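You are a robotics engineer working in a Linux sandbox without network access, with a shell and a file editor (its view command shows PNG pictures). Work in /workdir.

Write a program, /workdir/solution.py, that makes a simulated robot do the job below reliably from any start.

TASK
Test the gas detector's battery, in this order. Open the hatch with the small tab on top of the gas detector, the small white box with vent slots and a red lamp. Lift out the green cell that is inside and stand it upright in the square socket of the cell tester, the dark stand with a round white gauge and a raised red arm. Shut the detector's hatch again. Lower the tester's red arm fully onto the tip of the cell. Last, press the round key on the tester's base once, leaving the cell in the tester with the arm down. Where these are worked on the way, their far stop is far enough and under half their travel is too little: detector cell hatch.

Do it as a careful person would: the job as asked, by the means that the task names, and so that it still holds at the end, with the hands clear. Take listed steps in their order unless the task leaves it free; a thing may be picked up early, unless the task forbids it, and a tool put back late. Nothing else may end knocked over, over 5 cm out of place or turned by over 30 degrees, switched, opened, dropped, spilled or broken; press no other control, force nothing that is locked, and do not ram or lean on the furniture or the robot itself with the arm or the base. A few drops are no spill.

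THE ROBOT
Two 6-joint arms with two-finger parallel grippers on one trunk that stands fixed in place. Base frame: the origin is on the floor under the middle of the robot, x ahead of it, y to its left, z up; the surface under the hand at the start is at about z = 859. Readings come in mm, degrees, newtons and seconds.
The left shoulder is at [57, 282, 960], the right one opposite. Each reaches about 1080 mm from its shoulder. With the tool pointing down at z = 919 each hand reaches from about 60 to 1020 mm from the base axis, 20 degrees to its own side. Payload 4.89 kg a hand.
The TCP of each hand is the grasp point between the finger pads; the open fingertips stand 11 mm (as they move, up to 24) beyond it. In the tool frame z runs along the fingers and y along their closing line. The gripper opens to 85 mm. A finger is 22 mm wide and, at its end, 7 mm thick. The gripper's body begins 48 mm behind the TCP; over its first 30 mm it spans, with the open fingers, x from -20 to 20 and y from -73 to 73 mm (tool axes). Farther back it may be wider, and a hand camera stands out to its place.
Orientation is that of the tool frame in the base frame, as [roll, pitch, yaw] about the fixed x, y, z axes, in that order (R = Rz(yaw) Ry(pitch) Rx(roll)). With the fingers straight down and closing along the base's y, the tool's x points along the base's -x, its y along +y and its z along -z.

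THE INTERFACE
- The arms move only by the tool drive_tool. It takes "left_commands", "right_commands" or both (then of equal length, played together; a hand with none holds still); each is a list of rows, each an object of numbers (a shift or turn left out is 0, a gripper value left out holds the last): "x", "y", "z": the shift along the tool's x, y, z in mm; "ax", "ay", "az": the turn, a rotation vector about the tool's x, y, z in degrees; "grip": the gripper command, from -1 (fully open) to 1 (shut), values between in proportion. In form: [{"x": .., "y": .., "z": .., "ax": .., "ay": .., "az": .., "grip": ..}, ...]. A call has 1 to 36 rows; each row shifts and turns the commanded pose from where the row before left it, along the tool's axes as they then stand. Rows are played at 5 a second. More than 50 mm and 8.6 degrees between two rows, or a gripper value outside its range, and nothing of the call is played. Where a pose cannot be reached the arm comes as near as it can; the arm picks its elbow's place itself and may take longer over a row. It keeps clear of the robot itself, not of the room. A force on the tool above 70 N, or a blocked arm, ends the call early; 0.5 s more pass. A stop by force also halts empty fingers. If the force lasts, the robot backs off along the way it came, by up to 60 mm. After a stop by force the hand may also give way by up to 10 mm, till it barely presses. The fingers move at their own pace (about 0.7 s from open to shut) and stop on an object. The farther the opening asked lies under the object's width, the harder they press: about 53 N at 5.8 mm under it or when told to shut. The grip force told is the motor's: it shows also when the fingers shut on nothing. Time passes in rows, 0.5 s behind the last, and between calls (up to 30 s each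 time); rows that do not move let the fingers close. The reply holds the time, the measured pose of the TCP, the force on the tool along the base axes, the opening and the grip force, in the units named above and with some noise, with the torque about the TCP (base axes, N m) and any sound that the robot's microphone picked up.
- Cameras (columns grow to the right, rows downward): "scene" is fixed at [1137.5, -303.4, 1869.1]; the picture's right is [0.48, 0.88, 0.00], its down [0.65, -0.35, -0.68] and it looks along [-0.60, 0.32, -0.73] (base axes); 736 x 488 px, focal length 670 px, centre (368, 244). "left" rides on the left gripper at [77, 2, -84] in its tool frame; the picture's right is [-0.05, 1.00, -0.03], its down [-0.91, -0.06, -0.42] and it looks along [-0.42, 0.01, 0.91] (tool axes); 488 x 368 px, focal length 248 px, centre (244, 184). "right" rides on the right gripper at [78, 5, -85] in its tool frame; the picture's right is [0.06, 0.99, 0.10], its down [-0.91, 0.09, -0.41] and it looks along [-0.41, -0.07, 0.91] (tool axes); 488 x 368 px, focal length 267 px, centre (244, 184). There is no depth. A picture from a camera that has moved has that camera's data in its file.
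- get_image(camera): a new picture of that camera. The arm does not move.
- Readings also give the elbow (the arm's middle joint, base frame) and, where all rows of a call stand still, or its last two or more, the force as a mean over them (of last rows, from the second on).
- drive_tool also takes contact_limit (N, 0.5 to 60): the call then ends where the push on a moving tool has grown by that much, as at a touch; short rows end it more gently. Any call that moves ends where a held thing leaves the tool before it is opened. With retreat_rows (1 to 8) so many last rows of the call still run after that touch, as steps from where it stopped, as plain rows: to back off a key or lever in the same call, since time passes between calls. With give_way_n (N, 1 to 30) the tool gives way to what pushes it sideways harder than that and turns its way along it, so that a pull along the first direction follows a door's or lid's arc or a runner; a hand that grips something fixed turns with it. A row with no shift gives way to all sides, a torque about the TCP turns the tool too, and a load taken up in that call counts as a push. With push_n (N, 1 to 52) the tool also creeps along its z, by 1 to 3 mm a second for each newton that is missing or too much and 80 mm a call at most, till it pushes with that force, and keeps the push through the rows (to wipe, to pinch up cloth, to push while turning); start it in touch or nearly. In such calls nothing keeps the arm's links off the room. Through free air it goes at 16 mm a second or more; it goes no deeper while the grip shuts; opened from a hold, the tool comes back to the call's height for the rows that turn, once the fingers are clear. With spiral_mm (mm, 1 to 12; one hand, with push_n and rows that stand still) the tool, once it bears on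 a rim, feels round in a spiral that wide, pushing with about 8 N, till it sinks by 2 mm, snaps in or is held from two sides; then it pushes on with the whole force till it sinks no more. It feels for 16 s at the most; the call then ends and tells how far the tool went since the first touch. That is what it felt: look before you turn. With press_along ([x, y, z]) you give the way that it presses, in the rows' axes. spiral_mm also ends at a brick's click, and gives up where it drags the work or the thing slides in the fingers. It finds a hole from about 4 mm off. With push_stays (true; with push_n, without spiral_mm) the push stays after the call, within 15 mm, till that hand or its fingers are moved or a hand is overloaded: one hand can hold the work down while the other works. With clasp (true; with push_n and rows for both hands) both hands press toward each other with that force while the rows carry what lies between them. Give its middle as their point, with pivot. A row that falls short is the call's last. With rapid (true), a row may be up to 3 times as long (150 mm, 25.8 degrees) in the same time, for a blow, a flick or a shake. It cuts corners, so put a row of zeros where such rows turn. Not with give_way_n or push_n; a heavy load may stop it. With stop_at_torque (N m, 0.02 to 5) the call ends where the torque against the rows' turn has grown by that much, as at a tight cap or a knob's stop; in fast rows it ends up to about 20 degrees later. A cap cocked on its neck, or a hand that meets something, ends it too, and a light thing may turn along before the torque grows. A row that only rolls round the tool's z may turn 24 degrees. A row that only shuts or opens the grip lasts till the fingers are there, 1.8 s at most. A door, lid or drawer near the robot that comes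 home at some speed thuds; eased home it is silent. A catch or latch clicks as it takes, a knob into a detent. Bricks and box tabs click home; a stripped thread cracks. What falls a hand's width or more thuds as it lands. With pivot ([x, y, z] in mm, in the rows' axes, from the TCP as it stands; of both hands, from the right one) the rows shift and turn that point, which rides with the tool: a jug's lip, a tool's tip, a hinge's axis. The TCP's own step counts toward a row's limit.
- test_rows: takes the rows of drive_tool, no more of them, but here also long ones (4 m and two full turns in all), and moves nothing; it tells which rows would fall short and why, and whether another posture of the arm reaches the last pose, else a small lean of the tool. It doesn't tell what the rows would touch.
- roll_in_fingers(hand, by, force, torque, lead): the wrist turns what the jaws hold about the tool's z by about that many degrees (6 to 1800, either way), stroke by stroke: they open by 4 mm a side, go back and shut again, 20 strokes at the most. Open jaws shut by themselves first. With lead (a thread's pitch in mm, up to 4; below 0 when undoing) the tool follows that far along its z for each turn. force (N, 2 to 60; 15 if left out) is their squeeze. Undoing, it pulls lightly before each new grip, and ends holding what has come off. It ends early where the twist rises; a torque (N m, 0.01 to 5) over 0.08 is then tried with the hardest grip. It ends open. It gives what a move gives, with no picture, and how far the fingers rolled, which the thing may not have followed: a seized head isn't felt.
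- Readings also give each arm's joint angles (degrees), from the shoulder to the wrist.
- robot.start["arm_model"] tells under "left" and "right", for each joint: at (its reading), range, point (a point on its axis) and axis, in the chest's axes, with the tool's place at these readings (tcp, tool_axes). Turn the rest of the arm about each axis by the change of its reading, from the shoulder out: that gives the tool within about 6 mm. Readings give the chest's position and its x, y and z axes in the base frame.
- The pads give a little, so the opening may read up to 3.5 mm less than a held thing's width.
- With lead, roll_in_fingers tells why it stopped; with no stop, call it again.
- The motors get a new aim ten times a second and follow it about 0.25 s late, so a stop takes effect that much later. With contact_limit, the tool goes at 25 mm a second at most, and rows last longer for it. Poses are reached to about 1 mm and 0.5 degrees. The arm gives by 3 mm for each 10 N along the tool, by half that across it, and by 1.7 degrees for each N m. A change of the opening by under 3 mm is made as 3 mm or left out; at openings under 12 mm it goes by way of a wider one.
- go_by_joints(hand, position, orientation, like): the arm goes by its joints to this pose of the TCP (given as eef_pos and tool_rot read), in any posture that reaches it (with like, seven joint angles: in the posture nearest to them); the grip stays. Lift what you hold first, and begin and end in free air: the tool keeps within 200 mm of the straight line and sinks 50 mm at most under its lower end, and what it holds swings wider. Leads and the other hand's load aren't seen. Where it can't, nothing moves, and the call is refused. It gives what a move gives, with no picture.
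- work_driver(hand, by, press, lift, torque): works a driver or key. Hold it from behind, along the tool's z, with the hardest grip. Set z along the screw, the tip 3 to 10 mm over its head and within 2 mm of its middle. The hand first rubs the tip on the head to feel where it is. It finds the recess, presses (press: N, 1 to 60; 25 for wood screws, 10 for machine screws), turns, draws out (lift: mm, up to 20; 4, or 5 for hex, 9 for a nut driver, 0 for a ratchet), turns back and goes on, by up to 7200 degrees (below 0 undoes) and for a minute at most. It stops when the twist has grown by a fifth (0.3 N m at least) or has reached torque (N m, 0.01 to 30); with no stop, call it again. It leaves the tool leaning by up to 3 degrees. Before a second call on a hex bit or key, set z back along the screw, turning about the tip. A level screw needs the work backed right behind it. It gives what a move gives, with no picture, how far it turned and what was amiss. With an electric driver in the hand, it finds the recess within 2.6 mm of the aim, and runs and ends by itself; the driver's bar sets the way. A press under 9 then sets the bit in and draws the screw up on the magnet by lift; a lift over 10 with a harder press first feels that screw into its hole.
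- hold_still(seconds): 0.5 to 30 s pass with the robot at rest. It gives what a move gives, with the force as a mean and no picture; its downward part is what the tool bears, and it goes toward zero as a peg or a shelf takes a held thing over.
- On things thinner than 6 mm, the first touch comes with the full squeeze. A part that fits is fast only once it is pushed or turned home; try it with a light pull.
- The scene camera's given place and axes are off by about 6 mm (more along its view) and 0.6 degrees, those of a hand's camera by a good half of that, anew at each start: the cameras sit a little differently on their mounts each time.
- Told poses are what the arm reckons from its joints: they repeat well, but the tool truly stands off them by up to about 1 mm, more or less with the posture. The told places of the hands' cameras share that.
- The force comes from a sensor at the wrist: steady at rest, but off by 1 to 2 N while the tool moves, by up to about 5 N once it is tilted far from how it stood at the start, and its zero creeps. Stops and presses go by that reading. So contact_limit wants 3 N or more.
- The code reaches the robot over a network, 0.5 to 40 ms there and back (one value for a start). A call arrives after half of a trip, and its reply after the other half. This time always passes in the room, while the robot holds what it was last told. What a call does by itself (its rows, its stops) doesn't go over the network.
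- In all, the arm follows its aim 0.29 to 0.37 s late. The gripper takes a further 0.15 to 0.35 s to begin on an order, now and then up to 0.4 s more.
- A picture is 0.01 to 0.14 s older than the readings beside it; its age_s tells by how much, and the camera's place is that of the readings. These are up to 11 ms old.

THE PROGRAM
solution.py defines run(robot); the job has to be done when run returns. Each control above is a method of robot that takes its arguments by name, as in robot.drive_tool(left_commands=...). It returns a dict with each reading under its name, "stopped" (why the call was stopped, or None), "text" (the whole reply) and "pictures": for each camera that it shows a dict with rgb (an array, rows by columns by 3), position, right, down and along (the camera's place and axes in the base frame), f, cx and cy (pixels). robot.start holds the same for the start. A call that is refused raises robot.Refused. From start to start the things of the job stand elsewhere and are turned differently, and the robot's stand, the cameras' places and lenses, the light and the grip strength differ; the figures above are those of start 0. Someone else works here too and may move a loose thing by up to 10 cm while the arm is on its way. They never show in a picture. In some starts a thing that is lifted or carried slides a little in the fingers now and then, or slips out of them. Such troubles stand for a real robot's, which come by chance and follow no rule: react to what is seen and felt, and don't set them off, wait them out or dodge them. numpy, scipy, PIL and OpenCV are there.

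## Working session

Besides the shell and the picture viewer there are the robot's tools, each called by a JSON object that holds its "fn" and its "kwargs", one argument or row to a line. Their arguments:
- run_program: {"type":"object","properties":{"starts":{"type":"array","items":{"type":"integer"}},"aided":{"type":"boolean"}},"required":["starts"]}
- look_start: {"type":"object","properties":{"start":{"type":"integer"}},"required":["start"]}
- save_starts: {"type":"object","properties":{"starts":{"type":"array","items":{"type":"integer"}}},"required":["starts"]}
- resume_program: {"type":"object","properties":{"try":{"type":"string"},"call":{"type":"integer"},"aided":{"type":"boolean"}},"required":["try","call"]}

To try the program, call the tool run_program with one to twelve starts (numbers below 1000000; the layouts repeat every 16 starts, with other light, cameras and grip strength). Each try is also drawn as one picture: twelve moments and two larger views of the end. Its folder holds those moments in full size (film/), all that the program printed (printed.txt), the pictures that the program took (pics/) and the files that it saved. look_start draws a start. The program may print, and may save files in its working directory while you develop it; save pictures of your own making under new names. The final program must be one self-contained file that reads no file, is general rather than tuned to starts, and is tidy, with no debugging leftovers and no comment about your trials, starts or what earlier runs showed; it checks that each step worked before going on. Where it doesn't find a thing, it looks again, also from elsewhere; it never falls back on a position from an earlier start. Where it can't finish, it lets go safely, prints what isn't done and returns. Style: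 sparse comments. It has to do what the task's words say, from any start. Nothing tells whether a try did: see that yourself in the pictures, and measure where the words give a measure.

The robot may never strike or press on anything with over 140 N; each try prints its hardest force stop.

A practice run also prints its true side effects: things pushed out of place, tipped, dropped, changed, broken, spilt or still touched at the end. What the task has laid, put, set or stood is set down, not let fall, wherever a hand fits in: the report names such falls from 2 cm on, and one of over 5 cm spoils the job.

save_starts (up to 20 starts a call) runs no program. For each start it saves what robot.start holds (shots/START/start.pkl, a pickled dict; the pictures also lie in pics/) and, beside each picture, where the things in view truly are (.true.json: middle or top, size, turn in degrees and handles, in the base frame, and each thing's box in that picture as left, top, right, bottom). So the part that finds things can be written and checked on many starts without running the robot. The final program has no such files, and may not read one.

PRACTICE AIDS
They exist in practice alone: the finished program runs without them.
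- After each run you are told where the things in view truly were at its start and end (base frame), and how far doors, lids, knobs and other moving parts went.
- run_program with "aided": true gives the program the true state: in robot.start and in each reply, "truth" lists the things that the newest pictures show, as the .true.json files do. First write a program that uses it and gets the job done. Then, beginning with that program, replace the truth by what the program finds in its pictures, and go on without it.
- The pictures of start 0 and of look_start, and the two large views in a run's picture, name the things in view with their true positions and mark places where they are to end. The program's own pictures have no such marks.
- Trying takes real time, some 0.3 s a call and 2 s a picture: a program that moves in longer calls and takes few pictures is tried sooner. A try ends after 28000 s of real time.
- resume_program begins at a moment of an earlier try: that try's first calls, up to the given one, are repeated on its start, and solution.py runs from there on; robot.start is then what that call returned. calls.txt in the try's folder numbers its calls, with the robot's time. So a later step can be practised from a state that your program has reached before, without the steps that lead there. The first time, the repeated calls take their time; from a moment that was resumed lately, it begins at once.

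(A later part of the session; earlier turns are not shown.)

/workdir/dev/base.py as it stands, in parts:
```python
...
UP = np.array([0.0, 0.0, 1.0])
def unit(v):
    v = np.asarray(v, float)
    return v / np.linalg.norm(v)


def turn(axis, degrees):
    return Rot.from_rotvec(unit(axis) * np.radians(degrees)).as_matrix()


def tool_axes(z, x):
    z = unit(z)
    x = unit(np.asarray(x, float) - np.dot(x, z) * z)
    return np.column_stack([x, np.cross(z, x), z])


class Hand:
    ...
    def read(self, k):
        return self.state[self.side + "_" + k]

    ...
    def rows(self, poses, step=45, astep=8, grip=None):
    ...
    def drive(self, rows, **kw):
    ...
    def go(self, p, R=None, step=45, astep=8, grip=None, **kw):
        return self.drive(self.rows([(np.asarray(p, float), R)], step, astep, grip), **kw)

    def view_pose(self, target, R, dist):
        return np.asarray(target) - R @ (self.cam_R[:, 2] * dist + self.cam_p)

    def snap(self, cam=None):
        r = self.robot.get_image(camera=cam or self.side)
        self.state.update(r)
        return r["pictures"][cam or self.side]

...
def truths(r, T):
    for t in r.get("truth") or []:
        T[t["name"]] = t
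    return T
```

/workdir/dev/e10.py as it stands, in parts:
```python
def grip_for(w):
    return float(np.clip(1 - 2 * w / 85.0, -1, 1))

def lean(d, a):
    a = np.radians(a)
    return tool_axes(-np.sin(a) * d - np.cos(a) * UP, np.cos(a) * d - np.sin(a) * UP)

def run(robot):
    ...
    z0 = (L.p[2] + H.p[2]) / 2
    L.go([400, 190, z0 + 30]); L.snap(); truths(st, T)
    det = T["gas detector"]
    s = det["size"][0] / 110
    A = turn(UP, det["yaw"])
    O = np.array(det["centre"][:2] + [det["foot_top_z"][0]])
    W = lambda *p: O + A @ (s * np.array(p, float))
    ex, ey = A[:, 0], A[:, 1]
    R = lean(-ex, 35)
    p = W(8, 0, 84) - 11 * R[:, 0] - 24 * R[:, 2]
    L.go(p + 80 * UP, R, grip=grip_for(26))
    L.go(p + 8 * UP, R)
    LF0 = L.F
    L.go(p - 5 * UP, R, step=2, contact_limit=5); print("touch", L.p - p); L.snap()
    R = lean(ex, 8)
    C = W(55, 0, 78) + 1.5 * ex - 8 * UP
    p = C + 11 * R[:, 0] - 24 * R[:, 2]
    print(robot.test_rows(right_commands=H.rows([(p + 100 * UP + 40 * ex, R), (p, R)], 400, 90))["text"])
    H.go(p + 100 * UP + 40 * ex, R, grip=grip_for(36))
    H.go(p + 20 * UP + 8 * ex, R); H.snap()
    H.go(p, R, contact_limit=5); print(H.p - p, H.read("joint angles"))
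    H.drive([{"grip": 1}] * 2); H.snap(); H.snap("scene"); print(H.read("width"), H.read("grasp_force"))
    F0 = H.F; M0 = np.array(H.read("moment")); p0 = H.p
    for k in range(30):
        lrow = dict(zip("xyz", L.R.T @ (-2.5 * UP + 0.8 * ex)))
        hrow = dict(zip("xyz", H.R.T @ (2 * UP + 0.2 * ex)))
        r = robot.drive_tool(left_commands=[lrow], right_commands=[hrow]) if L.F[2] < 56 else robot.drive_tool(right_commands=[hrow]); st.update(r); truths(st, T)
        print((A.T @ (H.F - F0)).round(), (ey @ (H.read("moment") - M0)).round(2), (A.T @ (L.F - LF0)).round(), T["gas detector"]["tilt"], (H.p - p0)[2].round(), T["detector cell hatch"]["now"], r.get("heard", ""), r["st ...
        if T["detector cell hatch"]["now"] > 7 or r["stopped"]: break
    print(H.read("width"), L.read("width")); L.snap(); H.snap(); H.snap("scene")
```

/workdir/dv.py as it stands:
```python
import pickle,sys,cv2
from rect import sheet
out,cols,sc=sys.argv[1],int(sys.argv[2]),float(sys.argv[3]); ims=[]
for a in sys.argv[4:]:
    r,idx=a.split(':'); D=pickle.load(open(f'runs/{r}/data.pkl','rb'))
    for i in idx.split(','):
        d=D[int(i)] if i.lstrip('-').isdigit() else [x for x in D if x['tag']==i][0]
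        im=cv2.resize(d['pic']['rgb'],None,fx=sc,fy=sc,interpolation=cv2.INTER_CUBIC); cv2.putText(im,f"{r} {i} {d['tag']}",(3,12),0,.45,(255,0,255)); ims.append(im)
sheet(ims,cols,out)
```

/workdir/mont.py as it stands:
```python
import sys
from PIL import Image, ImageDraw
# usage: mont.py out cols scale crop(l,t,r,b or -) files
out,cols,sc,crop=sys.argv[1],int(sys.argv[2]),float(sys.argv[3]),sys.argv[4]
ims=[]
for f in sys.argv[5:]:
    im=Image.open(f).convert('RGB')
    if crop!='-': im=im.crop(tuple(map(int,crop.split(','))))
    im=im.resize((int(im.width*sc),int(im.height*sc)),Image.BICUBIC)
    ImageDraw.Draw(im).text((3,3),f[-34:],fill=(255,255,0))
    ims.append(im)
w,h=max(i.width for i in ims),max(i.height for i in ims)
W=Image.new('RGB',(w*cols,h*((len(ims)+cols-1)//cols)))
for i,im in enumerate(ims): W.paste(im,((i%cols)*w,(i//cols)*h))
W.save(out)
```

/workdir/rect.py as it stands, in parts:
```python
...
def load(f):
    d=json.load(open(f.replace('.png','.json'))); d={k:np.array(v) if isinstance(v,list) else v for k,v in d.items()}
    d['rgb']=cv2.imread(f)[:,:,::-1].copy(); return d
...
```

```bash
cd /workdir && python - <<'EOF'
s=open('dev/e10.py').read()
a=s.index("    R = lean(-ex, 35)"); b=s.index("    C = W(55, 0, 78)")
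s=s[:a]+'''    R = lean(-ex, 0)
    p = W(-7, 0, 84) - 20 * UP
    L.go(p + 120 * UP, R, grip=grip_for(62))
    L.go(p + 50 * UP, R)
    LF0 = L.F; LM0 = np.array(L.read("moment"))
    L.go(p - 25 * UP, R, contact_limit=5); print("touch", L.p - p); L.snap()
    L.go(L.p + 12 * UP, R)
    L.drive([{"grip": 1}] * 2); L.snap(); print(L.read("width") / s, L.F)
    R = lean(ex, 20)
'''+s[b:]
s=s.replace("- 8 * UP\n    p = C","- 5 * UP\n    p = C")
s=s.replace('''(-2.5 * UP + 0.8 * ex)))''','''(-2.2 * UP)), **dict(zip(("ax", "ay", "az"), L.R.T @ (0.4 * ey))))''')
s=s.replace('''(A.T @ (L.F - LF0)).round(),''','''(A.T @ (L.F - LF0)).round(), (ey @ (L.read("moment") - LM0)).round(2), L.read("width"),''')
open('dev/e11.py','w').write(s)
EOF
cat dev/base.py dev/e11.py > solution.py
```

```text
(no output)
```

{"fn": "run_program", "kwargs": {
  "starts": [15],
  "aided": true
}}

```text
start 15: the program ran to its end; ended at 30 s after 30 calls; force stops 0; side effects: detector is still touched; detector hatch is still touched; picture: runs/017_start15/film.png
truly, at the start (base frame, mm): detector cell hatch middle [436.0, 124.0, 944.0], turned to -0.0 degrees (shut 0.0, open 130.0); tester bay top [474.0, -30.0, 887.0], turned -79.0 degrees; tester contact arm middle [466.0, 7.0, 958.0], turned to 111.8 degrees (shut 0.0, open 120.0); cell test key middle [483.0, -76.0, 891.0], slid to -0.0 (shut 0.0, open 3.0); detector test key middle [451.0, 179.0, 956.0], slid to -0.0 (shut 0.0, open 3.0); cell tester middle [500.0, -43.0, 919.0], turned -79.0 degrees; door key card middle [579.0, -347.0, 875.0], turned -89.0 degrees; gas detector middle [446.0, 159.0, 913.0], turned -105.0 degrees; door key card middle [640.0, -346.0, 875.0], turned -85.0 degrees;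 ink pad middle [642.0, 205.0, 879.0], turned -85.0 degrees; cleaned stamp middle [562.0, 121.0, 906.0], turned -92.0 degrees; door key card middle [701.0, -344.0, 875.0], turned -87.0 degrees; changeover card middle [586.0, 24.0, 874.0], turned -84.0 degrees; wrapped lavender soap middle [585.0, -444.0, 882.0], turned -87.0 degrees; wrapped lavender soap middle [642.0, -442.0, 882.0], turned -85.0 degrees; guest shower gel bottle middle [587.0, -502.0, 915.0], turned -88.0 degrees
truly, at the end (base frame, mm): detector cell hatch middle [438.0, 121.0, 957.0], turned to 27.5 degrees (shut 0.0, open 130.0); rechargeable cell middle [441.0, 130.0, 926.0], turned 74.0 degrees; tester bay top [474.0, -30.0, 887.0], turned -79.0 degrees; tester contact arm middle [466.0, 7.0, 958.0], turned to 111.8 degrees (shut 0.0, open 120.0); cell test key middle [483.0, -76.0, 891.0], slid to -0.0 (shut 0.0, open 3.0); gas detector middle [448.0, 157.0, 913.0], turned -106.0 degrees; detector test key middle [454.0, 177.0, 956.0], slid to -0.0 (shut 0.0, open 3.0); cleaned stamp middle [562.0, 121.0, 906.0], turned -92.0 degrees; cell tester middle [500.0, -43.0, 919.0], turned -79.0 degrees; changeover card middle [586.0, 24.0, 874.0], turned -84.0 degrees; ink pad middle [642.0, 205.0, 879.0], turned -85.0 degrees; shampoo drawer middle [496.0, 32.0, 720.0], slid to 0.0 (shut 0.0, open 346.0); soaps drawer middle [487.0, 32.0, 506.0], slid to 0.0 (shut 0.0, open 346.0)
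truly, parts that move: detector cell hatch turns from 0 (shut) to 130 (open) degrees: -0 at the start, -0 to 27.5 on the way, 27.5 at the end; tester contact arm turns from 0 (shut) to 120 (open) degrees: 111.8 at the start, 111.8 to 111.8 on the way, 111.8 at the end; cell test key slides from 0 (shut) to 3 (open) mm: -0 at the start, -0 to -0 on the way, -0 at the end; detector test key slides from 0 (shut) to 3 (open) mm: -0 at the start, -0 to 0.8 on the way, -0 at the end; shampoo drawer slides from 0 (shut) to 346 (open) mm: 0 at the start, 0 to 0 on the way, 0 at the end; soaps drawer slides from 0 (shut) to 346 (open) mm: 0 at the start, 0 to 0 on the way, 0 at the end
STOP  touch [ 3.55880437e-03 -4.31204734e-01 -2.26545455e+01]
51.689320388349515 [-1.3  0.1  0.8]
every row is in reach
[ 0.01723505  0.30726203 -0.32676496] [37.0, 14.8, 0.0, 107.7, 138.6, 77.6, -36.2]
18.5 43.0
[-2.  1. -6.] -0.32 [ 2. -0.  6.] -0.2 48.4 0 0.0 0.1  | [-0.  2. -9.] -0.52 [ 1.  0. 13.] -0.09 48.4 0 1.0 0.0  | [  1.   1. -15.] -0.56 [-0. -0. 18.] -0.62 48.4 0 1.0 0.1  | [ -0.   4. -19.] -0.59 [ 1. -3. 23.] -0.79 48.4 1 2.0 0.1  | [ -2.   3. -27.] -0.44 [-0. -3. 30.] -1.56 48.4 1 2.0 0.2  | [ -1.   4. -31.] -0.53 [-0. -3. 36.] -1.66 48.4 1 3.0 0.2  | [ -3.   6. -34.] -0.62 [ 2. -4. 40.] -1.56 48.4 1 3.0 0.2  | [ -3.   7. -38.] -0.54 [-0. -7. 47.] -1.84 48.4 1 3.0 0.3  | [ -5.   7. -42.] -0.79 [ 1. -8. 52.] -1.77 48.4 1 4.0 0.3  | [-7.  6. -8.] -0.45 [ 0. -6. 52.] -1.27 49.3 0 22.0 27.4  | 18.5 49.3
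```

```bash
cd /workdir && cat > /tmp/q.py <<'EOF'
import sys; sys.path.insert(0,'/workdir')
import json,glob,numpy as np
for s in range(16):
    th={}
    for k in (s,s+16):
      for f in glob.glob(f'shots/{k}/pics/*.true.json'):
        for t in json.load(open(f))['things']:
            if k==s or t['name'] not in [n for n,_ in th]: th[t['name'],tuple(t.get('centre',[0]))]=t
    T={n:t for (n,_),t in th.items()}
    d=T['gas detector']; a=np.radians(d['yaw']); A=np.array([[np.cos(a),-np.sin(a),0],[np.sin(a),np.cos(a),0],[0,0,1]]); O=np.array(d['centre'][:2]+[d['foot_top_z'][0]])
    loc=lambda p:(A.T@(np.array(p)-O)).round().astype(int).tolist()
    arm=T['tester contact arm']; pv=np.array(arm['pivot']); tip=pv+(np.array(arm['handles'][0])-pv)*58/48
    print(s,O,d['yaw'],round(d['size'][0]/110,2),'tip',loc(tip),'tester',loc(T['cell tester']['centre']),T['cell tester']['yaw']-d['yaw'],[(n,loc(t['centre']),t.get('size')) for (n,_),t in th.items() if 'centre' in t and 'detector' not in n and -300<loc(t['centre'])[0]<-40 and abs(loc(t['centre'])[1])<130 and loc(t['centre'])[2]>0])
EOF
python /tmp/q.py; python mont.py pics/a.png 4 0.5 - $(for s in $(seq 0 15); do ls shots/$s/pics/*scene.png; done)
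```

```text
0 [453. 114. 859.] -44.0 1.05 tip [160, -21, 124] tester [243, -8, 50] -10.0 []
1 [459. 163. 880.] -72.0 1.03 tip [140, 3, 121] tester [222, -24, 49] -36.0 []
2 [444. 117. 839.] -106.0 0.95 tip [158, 22, 111] tester [209, 84, 45] 33.0 []
3 [439.  24. 833.] -90.0 1.05 tip [144, -21, 123] tester [217, 22, 49] 12.0 []
4 [434. 181. 900.] -100.0 1.05 tip [148, 16, 122] tester [207, 81, 49] 30.0 []
5 [456. 114. 833.] -94.0 0.96 tip [125, 4, 113] tester [197, 42, 46] 10.0 []
6 [626. 131. 856.] -109.0 1.03 tip [125, 41, 121] tester [195, 90, 49] 17.0 []Traceback (most recent call last):
  File "/tmp/q.py", line 10, in <module>
    d=T['gas detector']; a=np.radians(d['yaw']); A=np.array([[np.cos(a),-np.sin(a),0],[np.sin(a),np.cos(a),0],[0,0,1]]); O=np.array(d['centre'][:2]+[d['foot_top_z'][0]])
      ~^^^^^^^^^^^^^^^^
KeyError: 'gas detector'
```

View /workdir/pics/a.png

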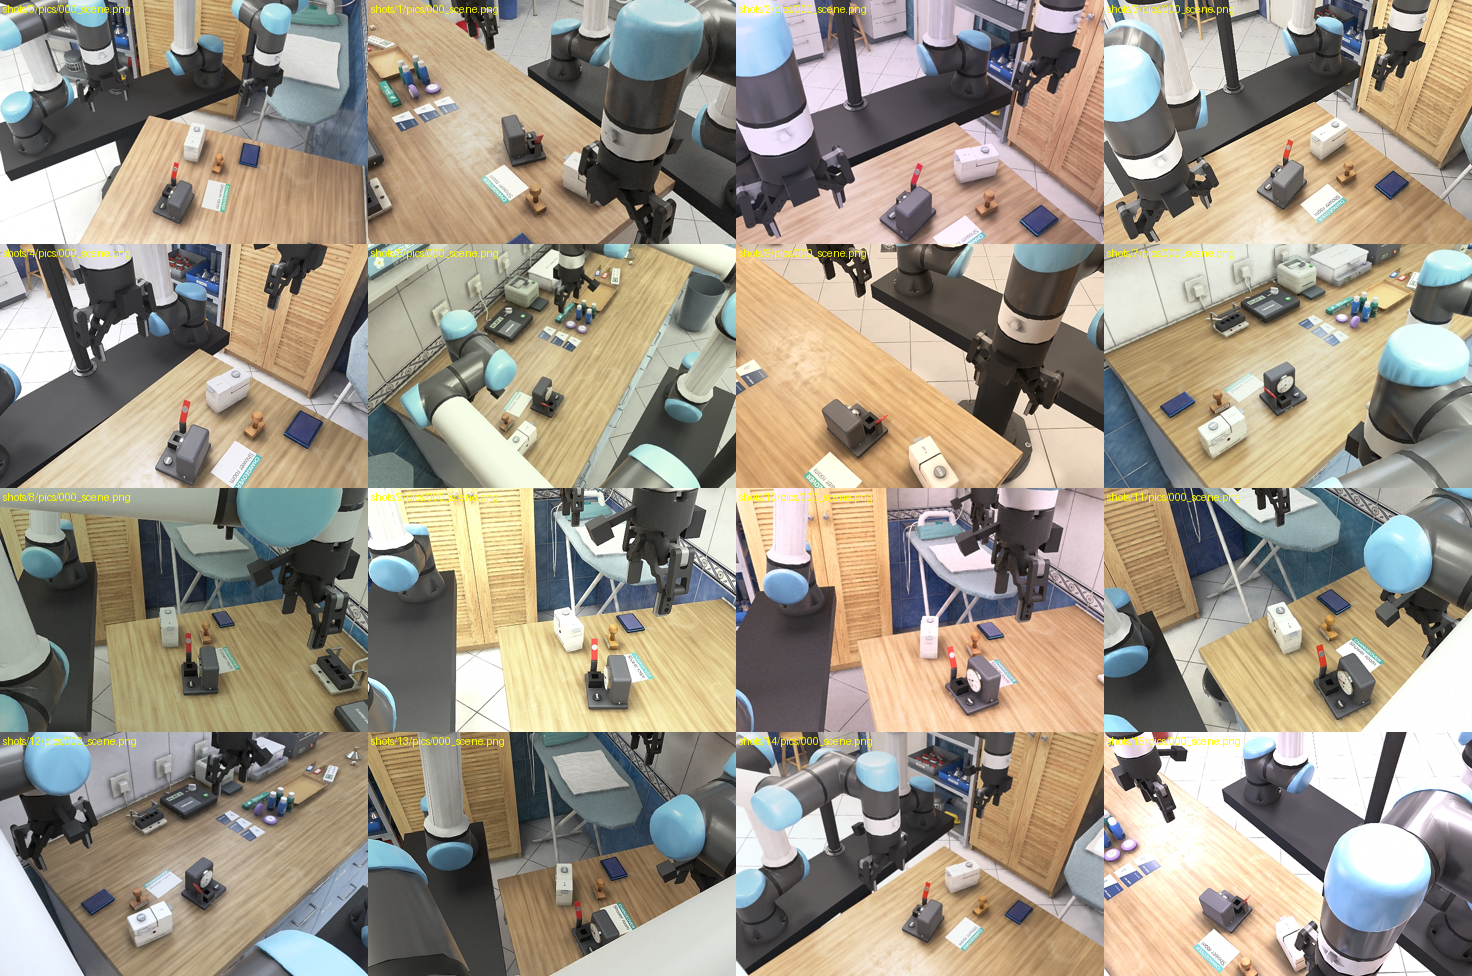

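```bash
cd /workdir && cat > dev/e12.py <<'EOF'

def grip_for(w):
    return float(np.clip(1 - 2 * w / 85.0, -1, 1))

def lean(d, a):
    a = np.radians(a)
    return tool_axes(-np.sin(a) * d - np.cos(a) * UP, np.cos(a) * d - np.sin(a) * UP)

def row(h, shift, rot=np.zeros(3)):
    return dict(zip(("x", "y", "z", "ax", "ay", "az"), map(float, np.r_[h.R.T @ shift, h.R.T @ rot])))

def run(robot):
    data = []
    try:
        job(robot, data)
    finally:
        pickle.dump(data, open("data.pkl", "wb"))

def job(robot, data):
    st = dict(robot.start)
    T = truths(st, {})
    L, H = Hand(robot, "left", st), Hand(robot, "right", st)
    last = {}
    drive0 = robot.drive_tool
    def drive(**kw):
        r = drive0(**kw)
        if any("out of reach" in k for k in r): print("UNREACHED after", data[-1]["tag"] if data else "", list(kw)[0], end=" ")
        if "heard" in r: print("[%s]" % r["heard"], end=" ")
        return r
    class Rb: pass
    rb = Rb(); rb.drive_tool = drive; rb.get_image = robot.get_image; L.robot = H.robot = rb
    def snap(tag, h=H, cam=None):
        pic = h.snap(cam); truths(st, T)
        data.append(dict(tag=tag, cam=cam or h.side, pic=pic, p=h.p, R=h.R, width=h.read("width"), truth=dict(T), hands={k.side: (k.p, k.R, k.read("width")) for k in (L, H)}))
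        for n in ("gas detector", "cell tester"):
            if n in T:
                c = np.array(T[n]["centre"] + [T[n]["yaw"]])
                if n in last and np.abs(c - last[n]).max() > 3:
                    print("MOVED", tag, n, c - last[n])
                last[n] = c
    def frame(n):
        o = T[n]; A = turn(UP, o["yaw"]); O = np.array(o["centre"][:2] + [o["foot_top_z"][0]])
        return (lambda *p: O + A @ (s * np.array(p, float))), A[:, 0], A[:, 1]
    now = lambda n="detector cell hatch": T[n]["now"]
    z0 = (L.p[2] + H.p[2]) / 2
    L.go([400, 190, z0 + 30]); H.go([400, -150, z0 + 30])
    snap("survey", L); snap("survey", H); snap("survey", H, "scene")
    L.go([400, 480, z0 + 30])
    s = T["cell tester"]["size"][0] / 112
    for az, a in ((-40, -15), (0, 12), (60, 0)):
        V, tx, ty = frame("cell tester")
        R = lean(turn(UP, az) @ -ty, a); H.go(H.view_pose(V(-10, -10, 60), R, 230), R); snap("tester")
    for az, a in ((0, 12), (45, -15), (90, 10)):
        W, ex, ey = frame("gas detector")
        R = lean(turn(UP, az) @ -ey, a); H.go(H.view_pose(W(0, 0, 60), R, 230), R); snap("detector")
    W, ex, ey = frame("gas detector")
    RH = lean(ex, 12); tab = W(55, 0, 78) + 2 * ex - 5 * UP + 11 * RH[:, 0] - 24 * RH[:, 2]
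    H.go(tab + 110 * UP + 70 * ex, RH)
    R = lean(-ex, 5); p = W(-6, 0, 91) - 37 * UP
    L.go(p + 130 * UP, R); snap("prehold", L)
    L.go(p + 60 * UP, R, grip=grip_for(70))
    L.go(p, R, contact_limit=5)
    if np.linalg.norm(L.p - p) > 2: print("HOLD SHORT", L.p - p)
    LF0, LM0 = L.F, np.array(L.read("moment"))
    L.drive([{"grip": 1}] * 2); snap("held")
    H.go(tab + 25 * UP + 10 * ex, RH, grip=grip_for(36)); snap("pretab")
    H.go(tab, RH, contact_limit=5)
    F0, p0 = H.F, H.p
    H.drive([{"grip": 1}] * 2)
    down = twist = up = top = 0
    for k in range(20):
        F, N = (F0 - H.F)[2], (L.F - LF0)[2]
        top = max(top, F)
        if H.p[2] - p0[2] > 6 and F < max(0.5 * top, 4): break
        d = np.clip((min(61, 1.2 * F + 5) - N) / 2.6, -2, 3)
        t = 0.085 * (F + 3) - twist
        r = drive(left_commands=[row(L, -d * UP, t * ey)], right_commands=[row(H, 2 * UP)]); st.update(r)
        down += d; twist += t; up += 2
        if r["stopped"]: print(r["stopped"]); break
    rise = H.p[2] - p0[2]
    th = np.degrees(np.arcsin(rise / (48 * s)))
    piv, mid = W(12, 0, 84), W(60, 0, 80)
    def arc(th, slip):
        Q = turn(-ey, th - slip)
        return piv + turn(-ey, th) @ (mid - piv) + Q @ (p0 - mid), Q @ RH
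    print("catch", round(top), "N", round(N), "grip", H.read("grasp_force"), "th", round(th), end=" ")
    st.update(drive(left_commands=[row(L, down * UP, -twist * ey)], right_commands=[row(H, arc(th, th)[0] - p0 - up * UP)]))
    th = max(th, 25)
    H.go(*arc(th, th), step=6); snap("unlatched"); print(now(), (H.F - F0).round(), (L.F - LF0).round())
    L.drive([{"grip": grip_for(70)}] * 2)
    R = lean(-ex, 45); p = W(-42, 0, 45)
    L.go(L.p + 20 * UP - 25 * ex); L.go(p - 20 * R[:, 2], R); L.go(p, R, contact_limit=5)
    if np.linalg.norm(L.p - p) > 2: print("HOLD SHORT", L.p - p)
    L.drive([{"grip": 1}] * 2); snap("rehold", L)
    H.drive(H.rows([arc(t, th) for t in np.linspace(th, 50, 6)[1:]])); print((H.F - F0).round(), end="")
    H.drive([{"grip": grip_for(36)}] * 2)
    H.go(tab + 80 * UP + 50 * ex, RH, grip=-1); snap("half"); print(now(), end=" ")
    def lip(th):
        return piv + turn(-ey, th) @ (W(55, 0, 56) - piv) + 11 * RH[:, 0] - 14 * RH[:, 2]
    H.go(lip(50) + 20 * ex, RH, grip=1)
    r = H.drive(H.rows([(lip(t), RH) for t in np.linspace(50, 142, 14)]), contact_limit=5); print((H.p - lip(130)).round(), end="")
    H.go(H.p + 8 * ex + 30 * UP)
    R = lean(ex, 22)
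    p = W(31, 0, 80) - 9 * UP - 18 * R[:, 2]
    H.go(p + 90 * UP + 40 * ex, RH, grip=-1); snap("open"); print(now(), now("tester contact arm"), end=" ")
    H.go(p - 60 * R[:, 2], R, grip=grip_for(26))
    H.go(p - 30 * R[:, 2], R); snap("precell")
    H.go(p, R, contact_limit=5); snap("atcell")
    H.drive([{"grip": 1}] * 2); snap("gripcell"); print(now(), now("tester contact arm"))
    def rel():
        c = T["rechargeable cell"]; return (H.R.T @ (c["centre"] - H.p)).round(), c["tilt"], H.read("width")
    H.go(p + 34 * UP, R, step=6)
    H.go(p + 100 * UP + 30 * ex, R, step=20); snap("lifted"); print(rel(), end="")
    V, tx, ty = frame("cell tester")
    R = lean(-ty, 22)
    p = np.array(T["tester bay"]["top"]) + (50 * s - 9) * UP - 18 * R[:, 2] - ty
    H.go(p + 110 * UP, R); snap("overbay")
    H.go(p + 35 * UP, R); snap("prebay"); print(rel())
    H.go(p - 3 * UP, R, contact_limit=4)
    if H.p[2] - p[2] > 10:
        r = H.drive([{}] * 3, push_n=6, spiral_mm=6, press_along=list(H.R.T @ -UP))
    snap("inbay"); print((H.p - p).round(), end="")
    H.drive([{"grip": grip_for(26)}] * 2)
    H.go(p + 110 * UP, R); H.go(p + 110 * UP, lean(-ty, 0), grip=-1); snap("placed")
    R = lean(ex, 10)
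    corner = lambda q: q - 11 * R[:, 0] - 24 * R[:, 2]
    ring = lambda t: corner(piv + turn(-ey, t) @ ex * 39 * s)
    H.go(corner(W(-30, 0, 175)), R, grip=1); snap("preclose")
    H.drive(H.rows([(corner(W(-30, 0, 116)), R), (corner(W(-5, 0, 119)), R)] + [(ring(t), R) for t in np.linspace(100, -3, 15)]), contact_limit=6)
    snap("closing"); print("close", now(), end=" ")
    F0 = H.F
    for k in range(16):
        r = H.drive([row(H, -2 * UP)]); print(round(H.F[2]), end=" ")
        if "heard" in r or H.F[2] > 58: break
    H.drive([row(H, 45 * UP)] * 2); H.go(tab + 90 * UP + 50 * ex, RH, grip=-1); snap("shut"); print(now())
    L.drive([{"grip": -1}] * 2); L.go(L.p - 70 * L.R[:, 2]); L.go(L.p + 100 * UP, lean(-ex, 10)); snap("released", L)
    V, tx, ty = frame("cell tester")
    R = lean(-ty, 15)
    def armp(a, r=48):
        a = np.radians(a)
        d = np.cos(a) * tx + np.sin(a) * UP; n = -np.sin(a) * tx + np.cos(a) * UP
        return V(-50, -26, 66.4) + r * s * d + 2 * n - 7 * tx - 24 * R[:, 2]
    H.go(armp(135) + 50 * UP, R, grip=1); snap("prearm")
    H.go(armp(135), R, contact_limit=5)
    H.drive(H.rows([(armp(t), R) for t in np.linspace(135, 8, 20)[1:]])); print("arm", end=" ")
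    for k in range(16):
        r = H.drive([row(H, -2 * UP)]); print(round(H.F[2]), end=" ")
        if "heard" in r or H.F[2] > 58: break
    H.drive([row(H, 45 * UP)] * 2); H.go(H.p + 20 * UP, R, grip=-1); snap("armdown"); print(now("tester contact arm"), "key", end=" ")
    R = lean(unit(tx - ty), 28)
    p = V(31, -26, 20.5) - 9 * R[:, 0] - 24 * R[:, 2]
    H.go(p + 90 * UP, R); snap("overkey"); H.go(p + 10 * UP, R, grip=1, step=15); snap("prekey")
    r = H.go(p - 12 * UP, R, step=1.5, contact_limit=16); snap("key")
    print((H.p - p).round(1), H.F, T["cell test key"]["now"])
    H.go(p + 120 * UP, R); snap("end")
EOF
cat dev/base.py dev/e12.py > solution.py
```

```text
(no output)
```

{"fn": "run_program", "kwargs": {
  "starts": [15,0,7,5],
  "aided": true
}}

```text
start 15: the program ran to its end; ended at 142 s after 124 calls; force stops 0; side effects: none; picture: runs/018_start15/film.png
truly, at the start (base frame, mm): detector cell hatch middle [436.0, 124.0, 944.0], turned to -0.0 degrees (shut 0.0, open 130.0); tester bay top [474.0, -30.0, 887.0], turned -79.0 degrees; tester contact arm middle [466.0, 7.0, 958.0], turned to 111.8 degrees (shut 0.0, open 120.0); cell test key middle [483.0, -76.0, 891.0], slid to -0.0 (shut 0.0, open 3.0); detector test key middle [451.0, 179.0, 956.0], slid to -0.0 (shut 0.0, open 3.0); cell tester middle [500.0, -43.0, 919.0], turned -79.0 degrees; door key card middle [579.0, -347.0, 875.0], turned -89.0 degrees; gas detector middle [446.0, 159.0, 913.0], turned -105.0 degrees; door key card middle [640.0, -346.0, 875.0], turned -85.0 degrees; ink pad middle [642.0, 205.0, 879.0], turned -85.0 degrees; cleaned stamp middle [562.0, 121.0, 906.0], turned -92.0 degrees; door key card middle [701.0,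 -344.0, 875.0], turned -87.0 degrees; changeover card middle [586.0, 24.0, 874.0], turned -84.0 degrees; wrapped lavender soap middle [585.0, -444.0, 882.0], turned -87.0 degrees; wrapped lavender soap middle [642.0, -442.0, 882.0], turned -85.0 degrees; guest shower gel bottle middle [587.0, -502.0, 915.0], turned -88.0 degrees
truly, at the end (base frame, mm): detector cell hatch middle [440.0, 140.0, 944.0], turned to -0.0 degrees (shut 0.0, open 130.0); tester bay top [473.0, -29.0, 887.0], turned -80.0 degrees; tester contact arm middle [472.0, -23.0, 937.0], turned to -0.0 degrees (shut 0.0, open 120.0); cell test key middle [481.0, -75.0, 891.0], slid to -0.0 (shut 0.0, open 3.0); detector test key middle [455.0, 195.0, 956.0], slid to -0.0 (shut 0.0, open 3.0); cell tester middle [500.0, -42.0, 919.0], turned -80.0 degrees; gas detector middle [450.0, 175.0, 913.0], turned -105.0 degrees; changeover card middle [586.0, 24.0, 874.0], turned -84.0 degrees; cleaned stamp middle [562.0, 121.0, 906.0], turned -92.0 degrees; ink pad middle [642.0, 205.0, 879.0], turned -85.0 degrees; door key card middle [579.0, -347.0, 875.0], turned -89.0 degrees; shampoo drawer middle [496.0, 32.0, 720.0], slid to 0.0 (shut 0.0, open 346.0); door key card middle [640.0, -346.0, 875.0], turned -85.0 degrees; door key card middle [701.0, -344.0, 875.0], turned -87.0 degrees; charger contact bar middle [850.0, -103.0, 940.0], turned to -0.0 degrees (shut 0.0, open 110.0); cell charger middle [853.0, -103.0, 893.0], turned -86.0 degrees
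truly, parts that move: detector cell hatch turns from 0 (shut) to 130 (open) degrees: -0 at the start, -0 to 78.1 on the way, -0 at the end; tester contact arm turns from 0 (shut) to 120 (open) degrees: 111.8 at the start, 0 to 120 on the way, -0 at the end; cell test key slides from 0 (shut) to 3 (open) mm: -0 at the start, -0 to 2.8 on the way, -0 at the end; detector test key slides from 0 (shut) to 3 (open) mm: -0 at the start, -0 to -0 on the way, -0 at the end; shampoo drawer slides from 0 (shut) to 346 (open) mm: 0 at the start, 0 to 0 on the way, 0 at the end; charger contact bar turns from 0 (shut) to 110 (open) degrees: -0 at the start, -0 to -0 on the way, -0 at the end; soaps drawer slides from 0 (shut) to 346 (open) mm: 0 at the start, 0 to 0 on the way, 0 at the end
catch 45 N 39 grip 43.3 th 48 40.9 [ -3. -13.   8.] [ 2. 10.  2.]
MOVED rehold gas detector [ 1.  6. -3.  0.]
[0. 3. 0.]44.9 STOP  [ -4. -16.   0.]78.1 111.8 MOVED precell gas detector [3. 9. 0. 0.]
STOP  42.6 111.8
(array([ -0.,  -1., 133.]), 0, 0.0)(array([  8., 181.,  50.]), 0, 0.0)
[ 1. -0. -2.]STOP  close 4.9 5 8 12 16 19 23 26 30 35 39 43 47 [click] 46 -0.0
arm 1 [click] 1 0.0 key [click] STOP  [-0.2 -0.  -1.5] [ 0.1 -0.2  2. ] 2.8

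start 0: the program ran to its end; ended at 140 s after 116 calls; force stops 0; side effects: none; picture: runs/018_start0/film.png
truly, at the start (base frame, mm): detector cell hatch middle [482.0, 86.0, 938.0], turned to -0.0 degrees (shut 0.0, open 130.0); tester bay top [588.0, -61.0, 874.0], turned -54.0 degrees; tester contact arm middle [562.0, -25.0, 953.0], turned to 116.3 degrees (shut 0.0, open 120.0); cell test key middle [620.0, -103.0, 877.0], slid to -0.0 (shut 0.0, open 3.0); detector test key middle [436.0, 130.0, 951.0], slid to -0.0 (shut 0.0, open 3.0); ink pad middle [577.0, 282.0, 865.0], turned -44.0 degrees; cleaned stamp middle [568.0, 147.0, 895.0], turned -51.0 degrees; gas detector middle [453.0, 114.0, 903.0], turned -44.0 degrees; changeover card middle [662.0, 80.0, 859.0], turned -43.0 degrees; cell tester middle [622.0, -61.0, 909.0], turned -54.0 degrees
truly, at the end (base frame, mm): detector cell hatch middle [484.0, 84.0, 938.0], turned to -0.0 degrees (shut 0.0, open 130.0); rechargeable cell middle [553.0, -44.0, 900.0], turned 37.0 degrees; tester bay top [554.0, -44.0, 874.0], turned -53.0 degrees; tester contact arm middle [551.0, -39.0, 929.0], turned to -0.0 degrees (shut 0.0, open 120.0); cell test key middle [586.0, -87.0, 877.0], slid to -0.0 (shut 0.0, open 3.0); detector test key middle [439.0, 128.0, 951.0], slid to -0.0 (shut 0.0, open 3.0); cell tester middle [588.0, -44.0, 909.0], turned -53.0 degrees; gas detector middle [455.0, 112.0, 903.0], turned -44.0 degrees; cleaned stamp middle [568.0, 147.0, 895.0], turned -51.0 degrees; changeover card middle [662.0, 80.0, 859.0], turned -43.0 degrees; ink pad middle [577.0, 282.0, 865.0], turned -44.0 degrees; shampoo drawer middle [575.0, 19.0, 706.0], slid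 to 0.0 (shut 0.0, open 406.0); door key card middle [931.0, -249.0, 859.0], turned -49.0 degrees; door key card middle [982.0, -203.0, 859.0], turned -45.0 degrees
truly, parts that move: detector cell hatch turns from 0 (shut) to 130 (open) degrees: -0 at the start, -0 to 130 on the way, -0 at the end; tester contact arm turns from 0 (shut) to 120 (open) degrees: 116.3 at the start, -0 to 117.8 on the way, -0 at the end; cell test key slides from 0 (shut) to 3 (open) mm: -0 at the start, -0 to -0 on the way, -0 at the end; detector test key slides from 0 (shut) to 3 (open) mm: -0 at the start, -0 to -0 on the way, -0 at the end; charger contact bar turns from 0 (shut) to 110 (open) degrees: -0 at the start, -0 to -0 on the way, -0 at the end; shampoo drawer slides from 0 (shut) to 406 (open) mm: 0 at the start, 0 to 0 on the way, 0 at the end; soaps drawer slides from 0 (shut) to 406 (open) mm: 0 at the start, 0 to 0 on the way, 0 at the end
catch 28 N 34 grip 52.7 th 24 18.0 [-0.  1.  4.] [2. 1. 5.]
[ 7. -4. -1.]50.6 STOP  [ 2. -3.  0.]130.0 116.3 129.7 116.3
(array([ 7., -0., 35.]), 1, 14.8)(array([ 7., -0., 34.]), 1, 14.8)
STOP  STOP stopped in row 3 (right hand): it sank and bears again, or is held from two sides; the commanded pose is now the measured one [ 0.  2. -0.]STOP  close 4.4 4 8 13 17 20 24 28 32 [click] 32 -0.0
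UNREACHED after shut left_commands arm 1 2 [click] 3 -0.0 key MOVED prekey cell tester [-34.  17.   0.   1.]
[  0.9  -0.2 -10.4] [ 0.1 -1.2  1.5] -0.0

start 7: the program ran to its end; ended at 129 s after 124 calls; force stops 0; side effects: none; picture: runs/018_start7/film.png
truly, at the start (base frame, mm): detector cell hatch middle [779.0, 101.0, 1051.0], turned to -0.0 degrees (shut 0.0, open 130.0); tester bay top [756.0, -61.0, 988.0], turned -100.0 degrees; tester contact arm middle [764.0, -17.0, 1065.0], turned to 120.0 degrees (shut 0.0, open 120.0); cell test key middle [747.0, -113.0, 992.0], slid to -0.0 (shut 0.0, open 3.0); cell tester middle [779.0, -85.0, 1023.0], turned -100.0 degrees
truly, at the end (base frame, mm): detector cell hatch middle [778.0, 98.0, 1053.0], turned to 4.5 degrees (shut 0.0, open 130.0); tester bay top [758.0, -60.0, 988.0], turned -99.0 degrees; tester contact arm middle [759.0, -54.0, 1043.0], turned to -0.0 degrees (shut 0.0, open 120.0); cell test key middle [750.0, -111.0, 992.0], slid to -0.0 (shut 0.0, open 3.0); detector test key middle [785.0, 162.0, 1065.0], slid to -0.0 (shut 0.0, open 3.0); cell tester middle [781.0, -84.0, 1023.0], turned -99.0 degrees; gas detector middle [783.0, 139.0, 1017.0], turned -97.0 degrees; changeover card middle [904.0, -35.0, 974.0], turned -91.0 degrees; cleaned stamp middle [890.0, 75.0, 1009.0], turned -99.0 degrees; ink pad middle [994.0, 157.0, 979.0], turned -92.0 degrees; shampoo drawer middle [802.0, -13.0, 802.0], slid to 0.0 (shut 0.0, open 399.0); door key card middle [844.0, -444.0, 974.0], turned -96.0 degrees; door key card middle [912.0, -451.0, 974.0], turned -93.0 degrees
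truly, parts that move: detector cell hatch turns from 0 (shut) to 130 (open) degrees: -0 at the start, -0 to 52.1 on the way, 4.5 at the end; tester contact arm turns from 0 (shut) to 120 (open) degrees: 120 at the start, -0 to 120 on the way, -0 at the end; cell test key slides from 0 (shut) to 3 (open) mm: -0 at the start, -0 to 3.1 on the way, -0 at the end; detector test key slides from 0 (shut) to 3 (open) mm: -0 at the start, -0 to -0 on the way, -0 at the end; shampoo drawer slides from 0 (shut) to 399 (open) mm: 0 at the start, 0 to 0 on the way, 0 at the end
UNREACHED after survey right_commands UNREACHED after tester right_commands UNREACHED after detector right_commands UNREACHED after detector right_commands catch 26 N 34 grip 74.6 th 24 21.0 [-1. -2.  5.] [-2.  1.  2.]
UNREACHED after rehold right_commands [ 2. -4.  1.]25.4 UNREACHED after half right_commands STOP  [ -7. -46. -16.]UNREACHED after half right_commands UNREACHED after half right_commands 52.1 120.0 STOP  4.4 120.0
(array([ 16.,   1., 137.]), 0, 0.0)(array([ 17., 172.,  49.]), 0, 0.0)
[ 0.  0. -3.]UNREACHED after placed right_commands UNREACHED after preclose right_commands close 4.5 0 0 1 0 0 0 0 1 0 0 1 0 0 0 1 0 UNREACHED after closing right_commands 4.5
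arm 1 4 6 10 13 14 [click] 14 -0.0 key [click] STOP  [-0.6  0.2 -2.3] [-0.5 -0.6  1. ] 3.1

start 5: the program ran to its end; ended at 128 s after 113 calls; force stops 0; side effects: none; picture: runs/018_start5/film.png
truly, at the start (base frame, mm): detector cell hatch middle [454.0, 77.0, 905.0], turned to -0.0 degrees (shut 0.0, open 130.0); tester bay top [458.0, -69.0, 847.0], turned -84.0 degrees; tester contact arm middle [453.0, -27.0, 919.0], turned to 120.0 degrees (shut 0.0, open 120.0); cell test key middle [463.0, -117.0, 850.0], slid to -0.0 (shut 0.0, open 3.0); detector test key middle [457.0, 135.0, 918.0], slid to -0.0 (shut 0.0, open 3.0); gas detector middle [456.0, 114.0, 874.0], turned -94.0 degrees; cleaned stamp middle [553.0, 78.0, 866.0], turned -92.0 degrees; ink pad middle [639.0, 165.0, 839.0], turned -85.0 degrees; changeover card middle [578.0, -22.0, 833.0], turned -84.0 degrees; cell tester middle [484.0, -85.0, 879.0], turned -84.0 degrees; door key card middle [569.0, -406.0, 834.0], turned -89.0 degrees; door key card middle [632.0, -404.0, 834.0], turned -86.0 degrees; door key card middle [699.0, -403.0, 834.0], turned -88.0 degrees; wrapped lavender soap middle [574.0, -505.0, 841.0], turned -87.0 degrees
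truly, at the end (base frame, mm): detector cell hatch middle [456.0, 84.0, 905.0], turned to -0.0 degrees (shut 0.0, open 130.0); tester bay top [458.0, -62.0, 847.0], turned -84.0 degrees; tester contact arm middle [457.0, -56.0, 898.0], turned to -0.0 degrees (shut 0.0, open 120.0); cell test key middle [464.0, -110.0, 850.0], slid to -0.0 (shut 0.0, open 3.0); detector test key middle [460.0, 142.0, 918.0], slid to -0.0 (shut 0.0, open 3.0); cell tester middle [485.0, -78.0, 879.0], turned -84.0 degrees; gas detector middle [458.0, 121.0, 874.0], turned -94.0 degrees; changeover card middle [578.0, -22.0, 833.0], turned -84.0 degrees; cleaned stamp middle [553.0, 78.0, 866.0], turned -92.0 degrees; ink pad middle [639.0, 165.0, 839.0], turned -85.0 degrees; shampoo drawer middle [481.0, -13.0, 686.0], slid to 0.0 (shut 0.0, open 371.0); door key card middle [569.0, -406.0, 834.0], turned -89.0 degrees; door key card middle [632.0, -404.0, 834.0], turned -86.0 degrees; door key card middle [699.0, -403.0, 834.0], turned -88.0 degrees; charger contact bar middle [860.0, -155.0, 901.0], turned to -0.0 degrees (shut 0.0, open 110.0); cell charger middle [863.0, -155.0, 852.0], turned -87.0 degrees
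truly, parts that move: detector cell hatch turns from 0 (shut) to 130 (open) degrees: -0 at the start, -0 to 65.7 on the way, -0 at the end; tester contact arm turns from 0 (shut) to 120 (open) degrees: 120 at the start, -0 to 120 on the way, -0 at the end; cell test key slides from 0 (shut) to 3 (open) mm: -0 at the start, -0 to 2.9 on the way, -0 at the end; detector test key slides from 0 (shut) to 3 (open) mm: -0 at the start, -0 to -0 on the way, -0 at the end; charger contact bar turns from 0 (shut) to 110 (open) degrees: -0 at the start, -0 to -0 on the way, -0 at the end; soaps drawer slides from 0 (shut) to 371 (open) mm: 0 at the start, 0 to 0 on the way, 0 at the end; shampoo drawer slides from 0 (shut) to 371 (open) mm: 0 at the start, 0 to 0 on the way, 0 at the end
catch 21 N 28 grip 86.2 th 11 14.7 [ 4. -5. -9.] [-3.  4.  6.]
[ -1. -15.  -1.]42.8 STOP  [ -3. -50. -24.]65.7 120.0 MOVED precell gas detector [ 2. 10.  1.  0.]
STOP  22.2 120.0
STOP stopped in row 4 (right hand): the held thing left the tool; the commanded pose is now the measured one (array([ 14.,  -3., 125.]), 5, 7.5)(array([ -6., 163.,  50.]), 5, 0.0)
[ 1.  0. -3.]STOP  close 4.8 2 6 9 10 12 14 17 18 21 [click] 22 -0.0
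arm 4 7 8 [click] 9 -0.0 key MOVED prekey cell tester [2. 5. 0. 1.]
[click] STOP  [ 0.2 -0.3 -1.6] [0.7 1.1 3. ] 2.9
```

```bash
cd /workdir && python dv.py pics/a.png 4 0.8 018_start15:unlatched,rehold,half,open 018_start5:unlatched,rehold,half,open 018_start0:open,armdown,overkey,prekey
```

```text
(no output)
```

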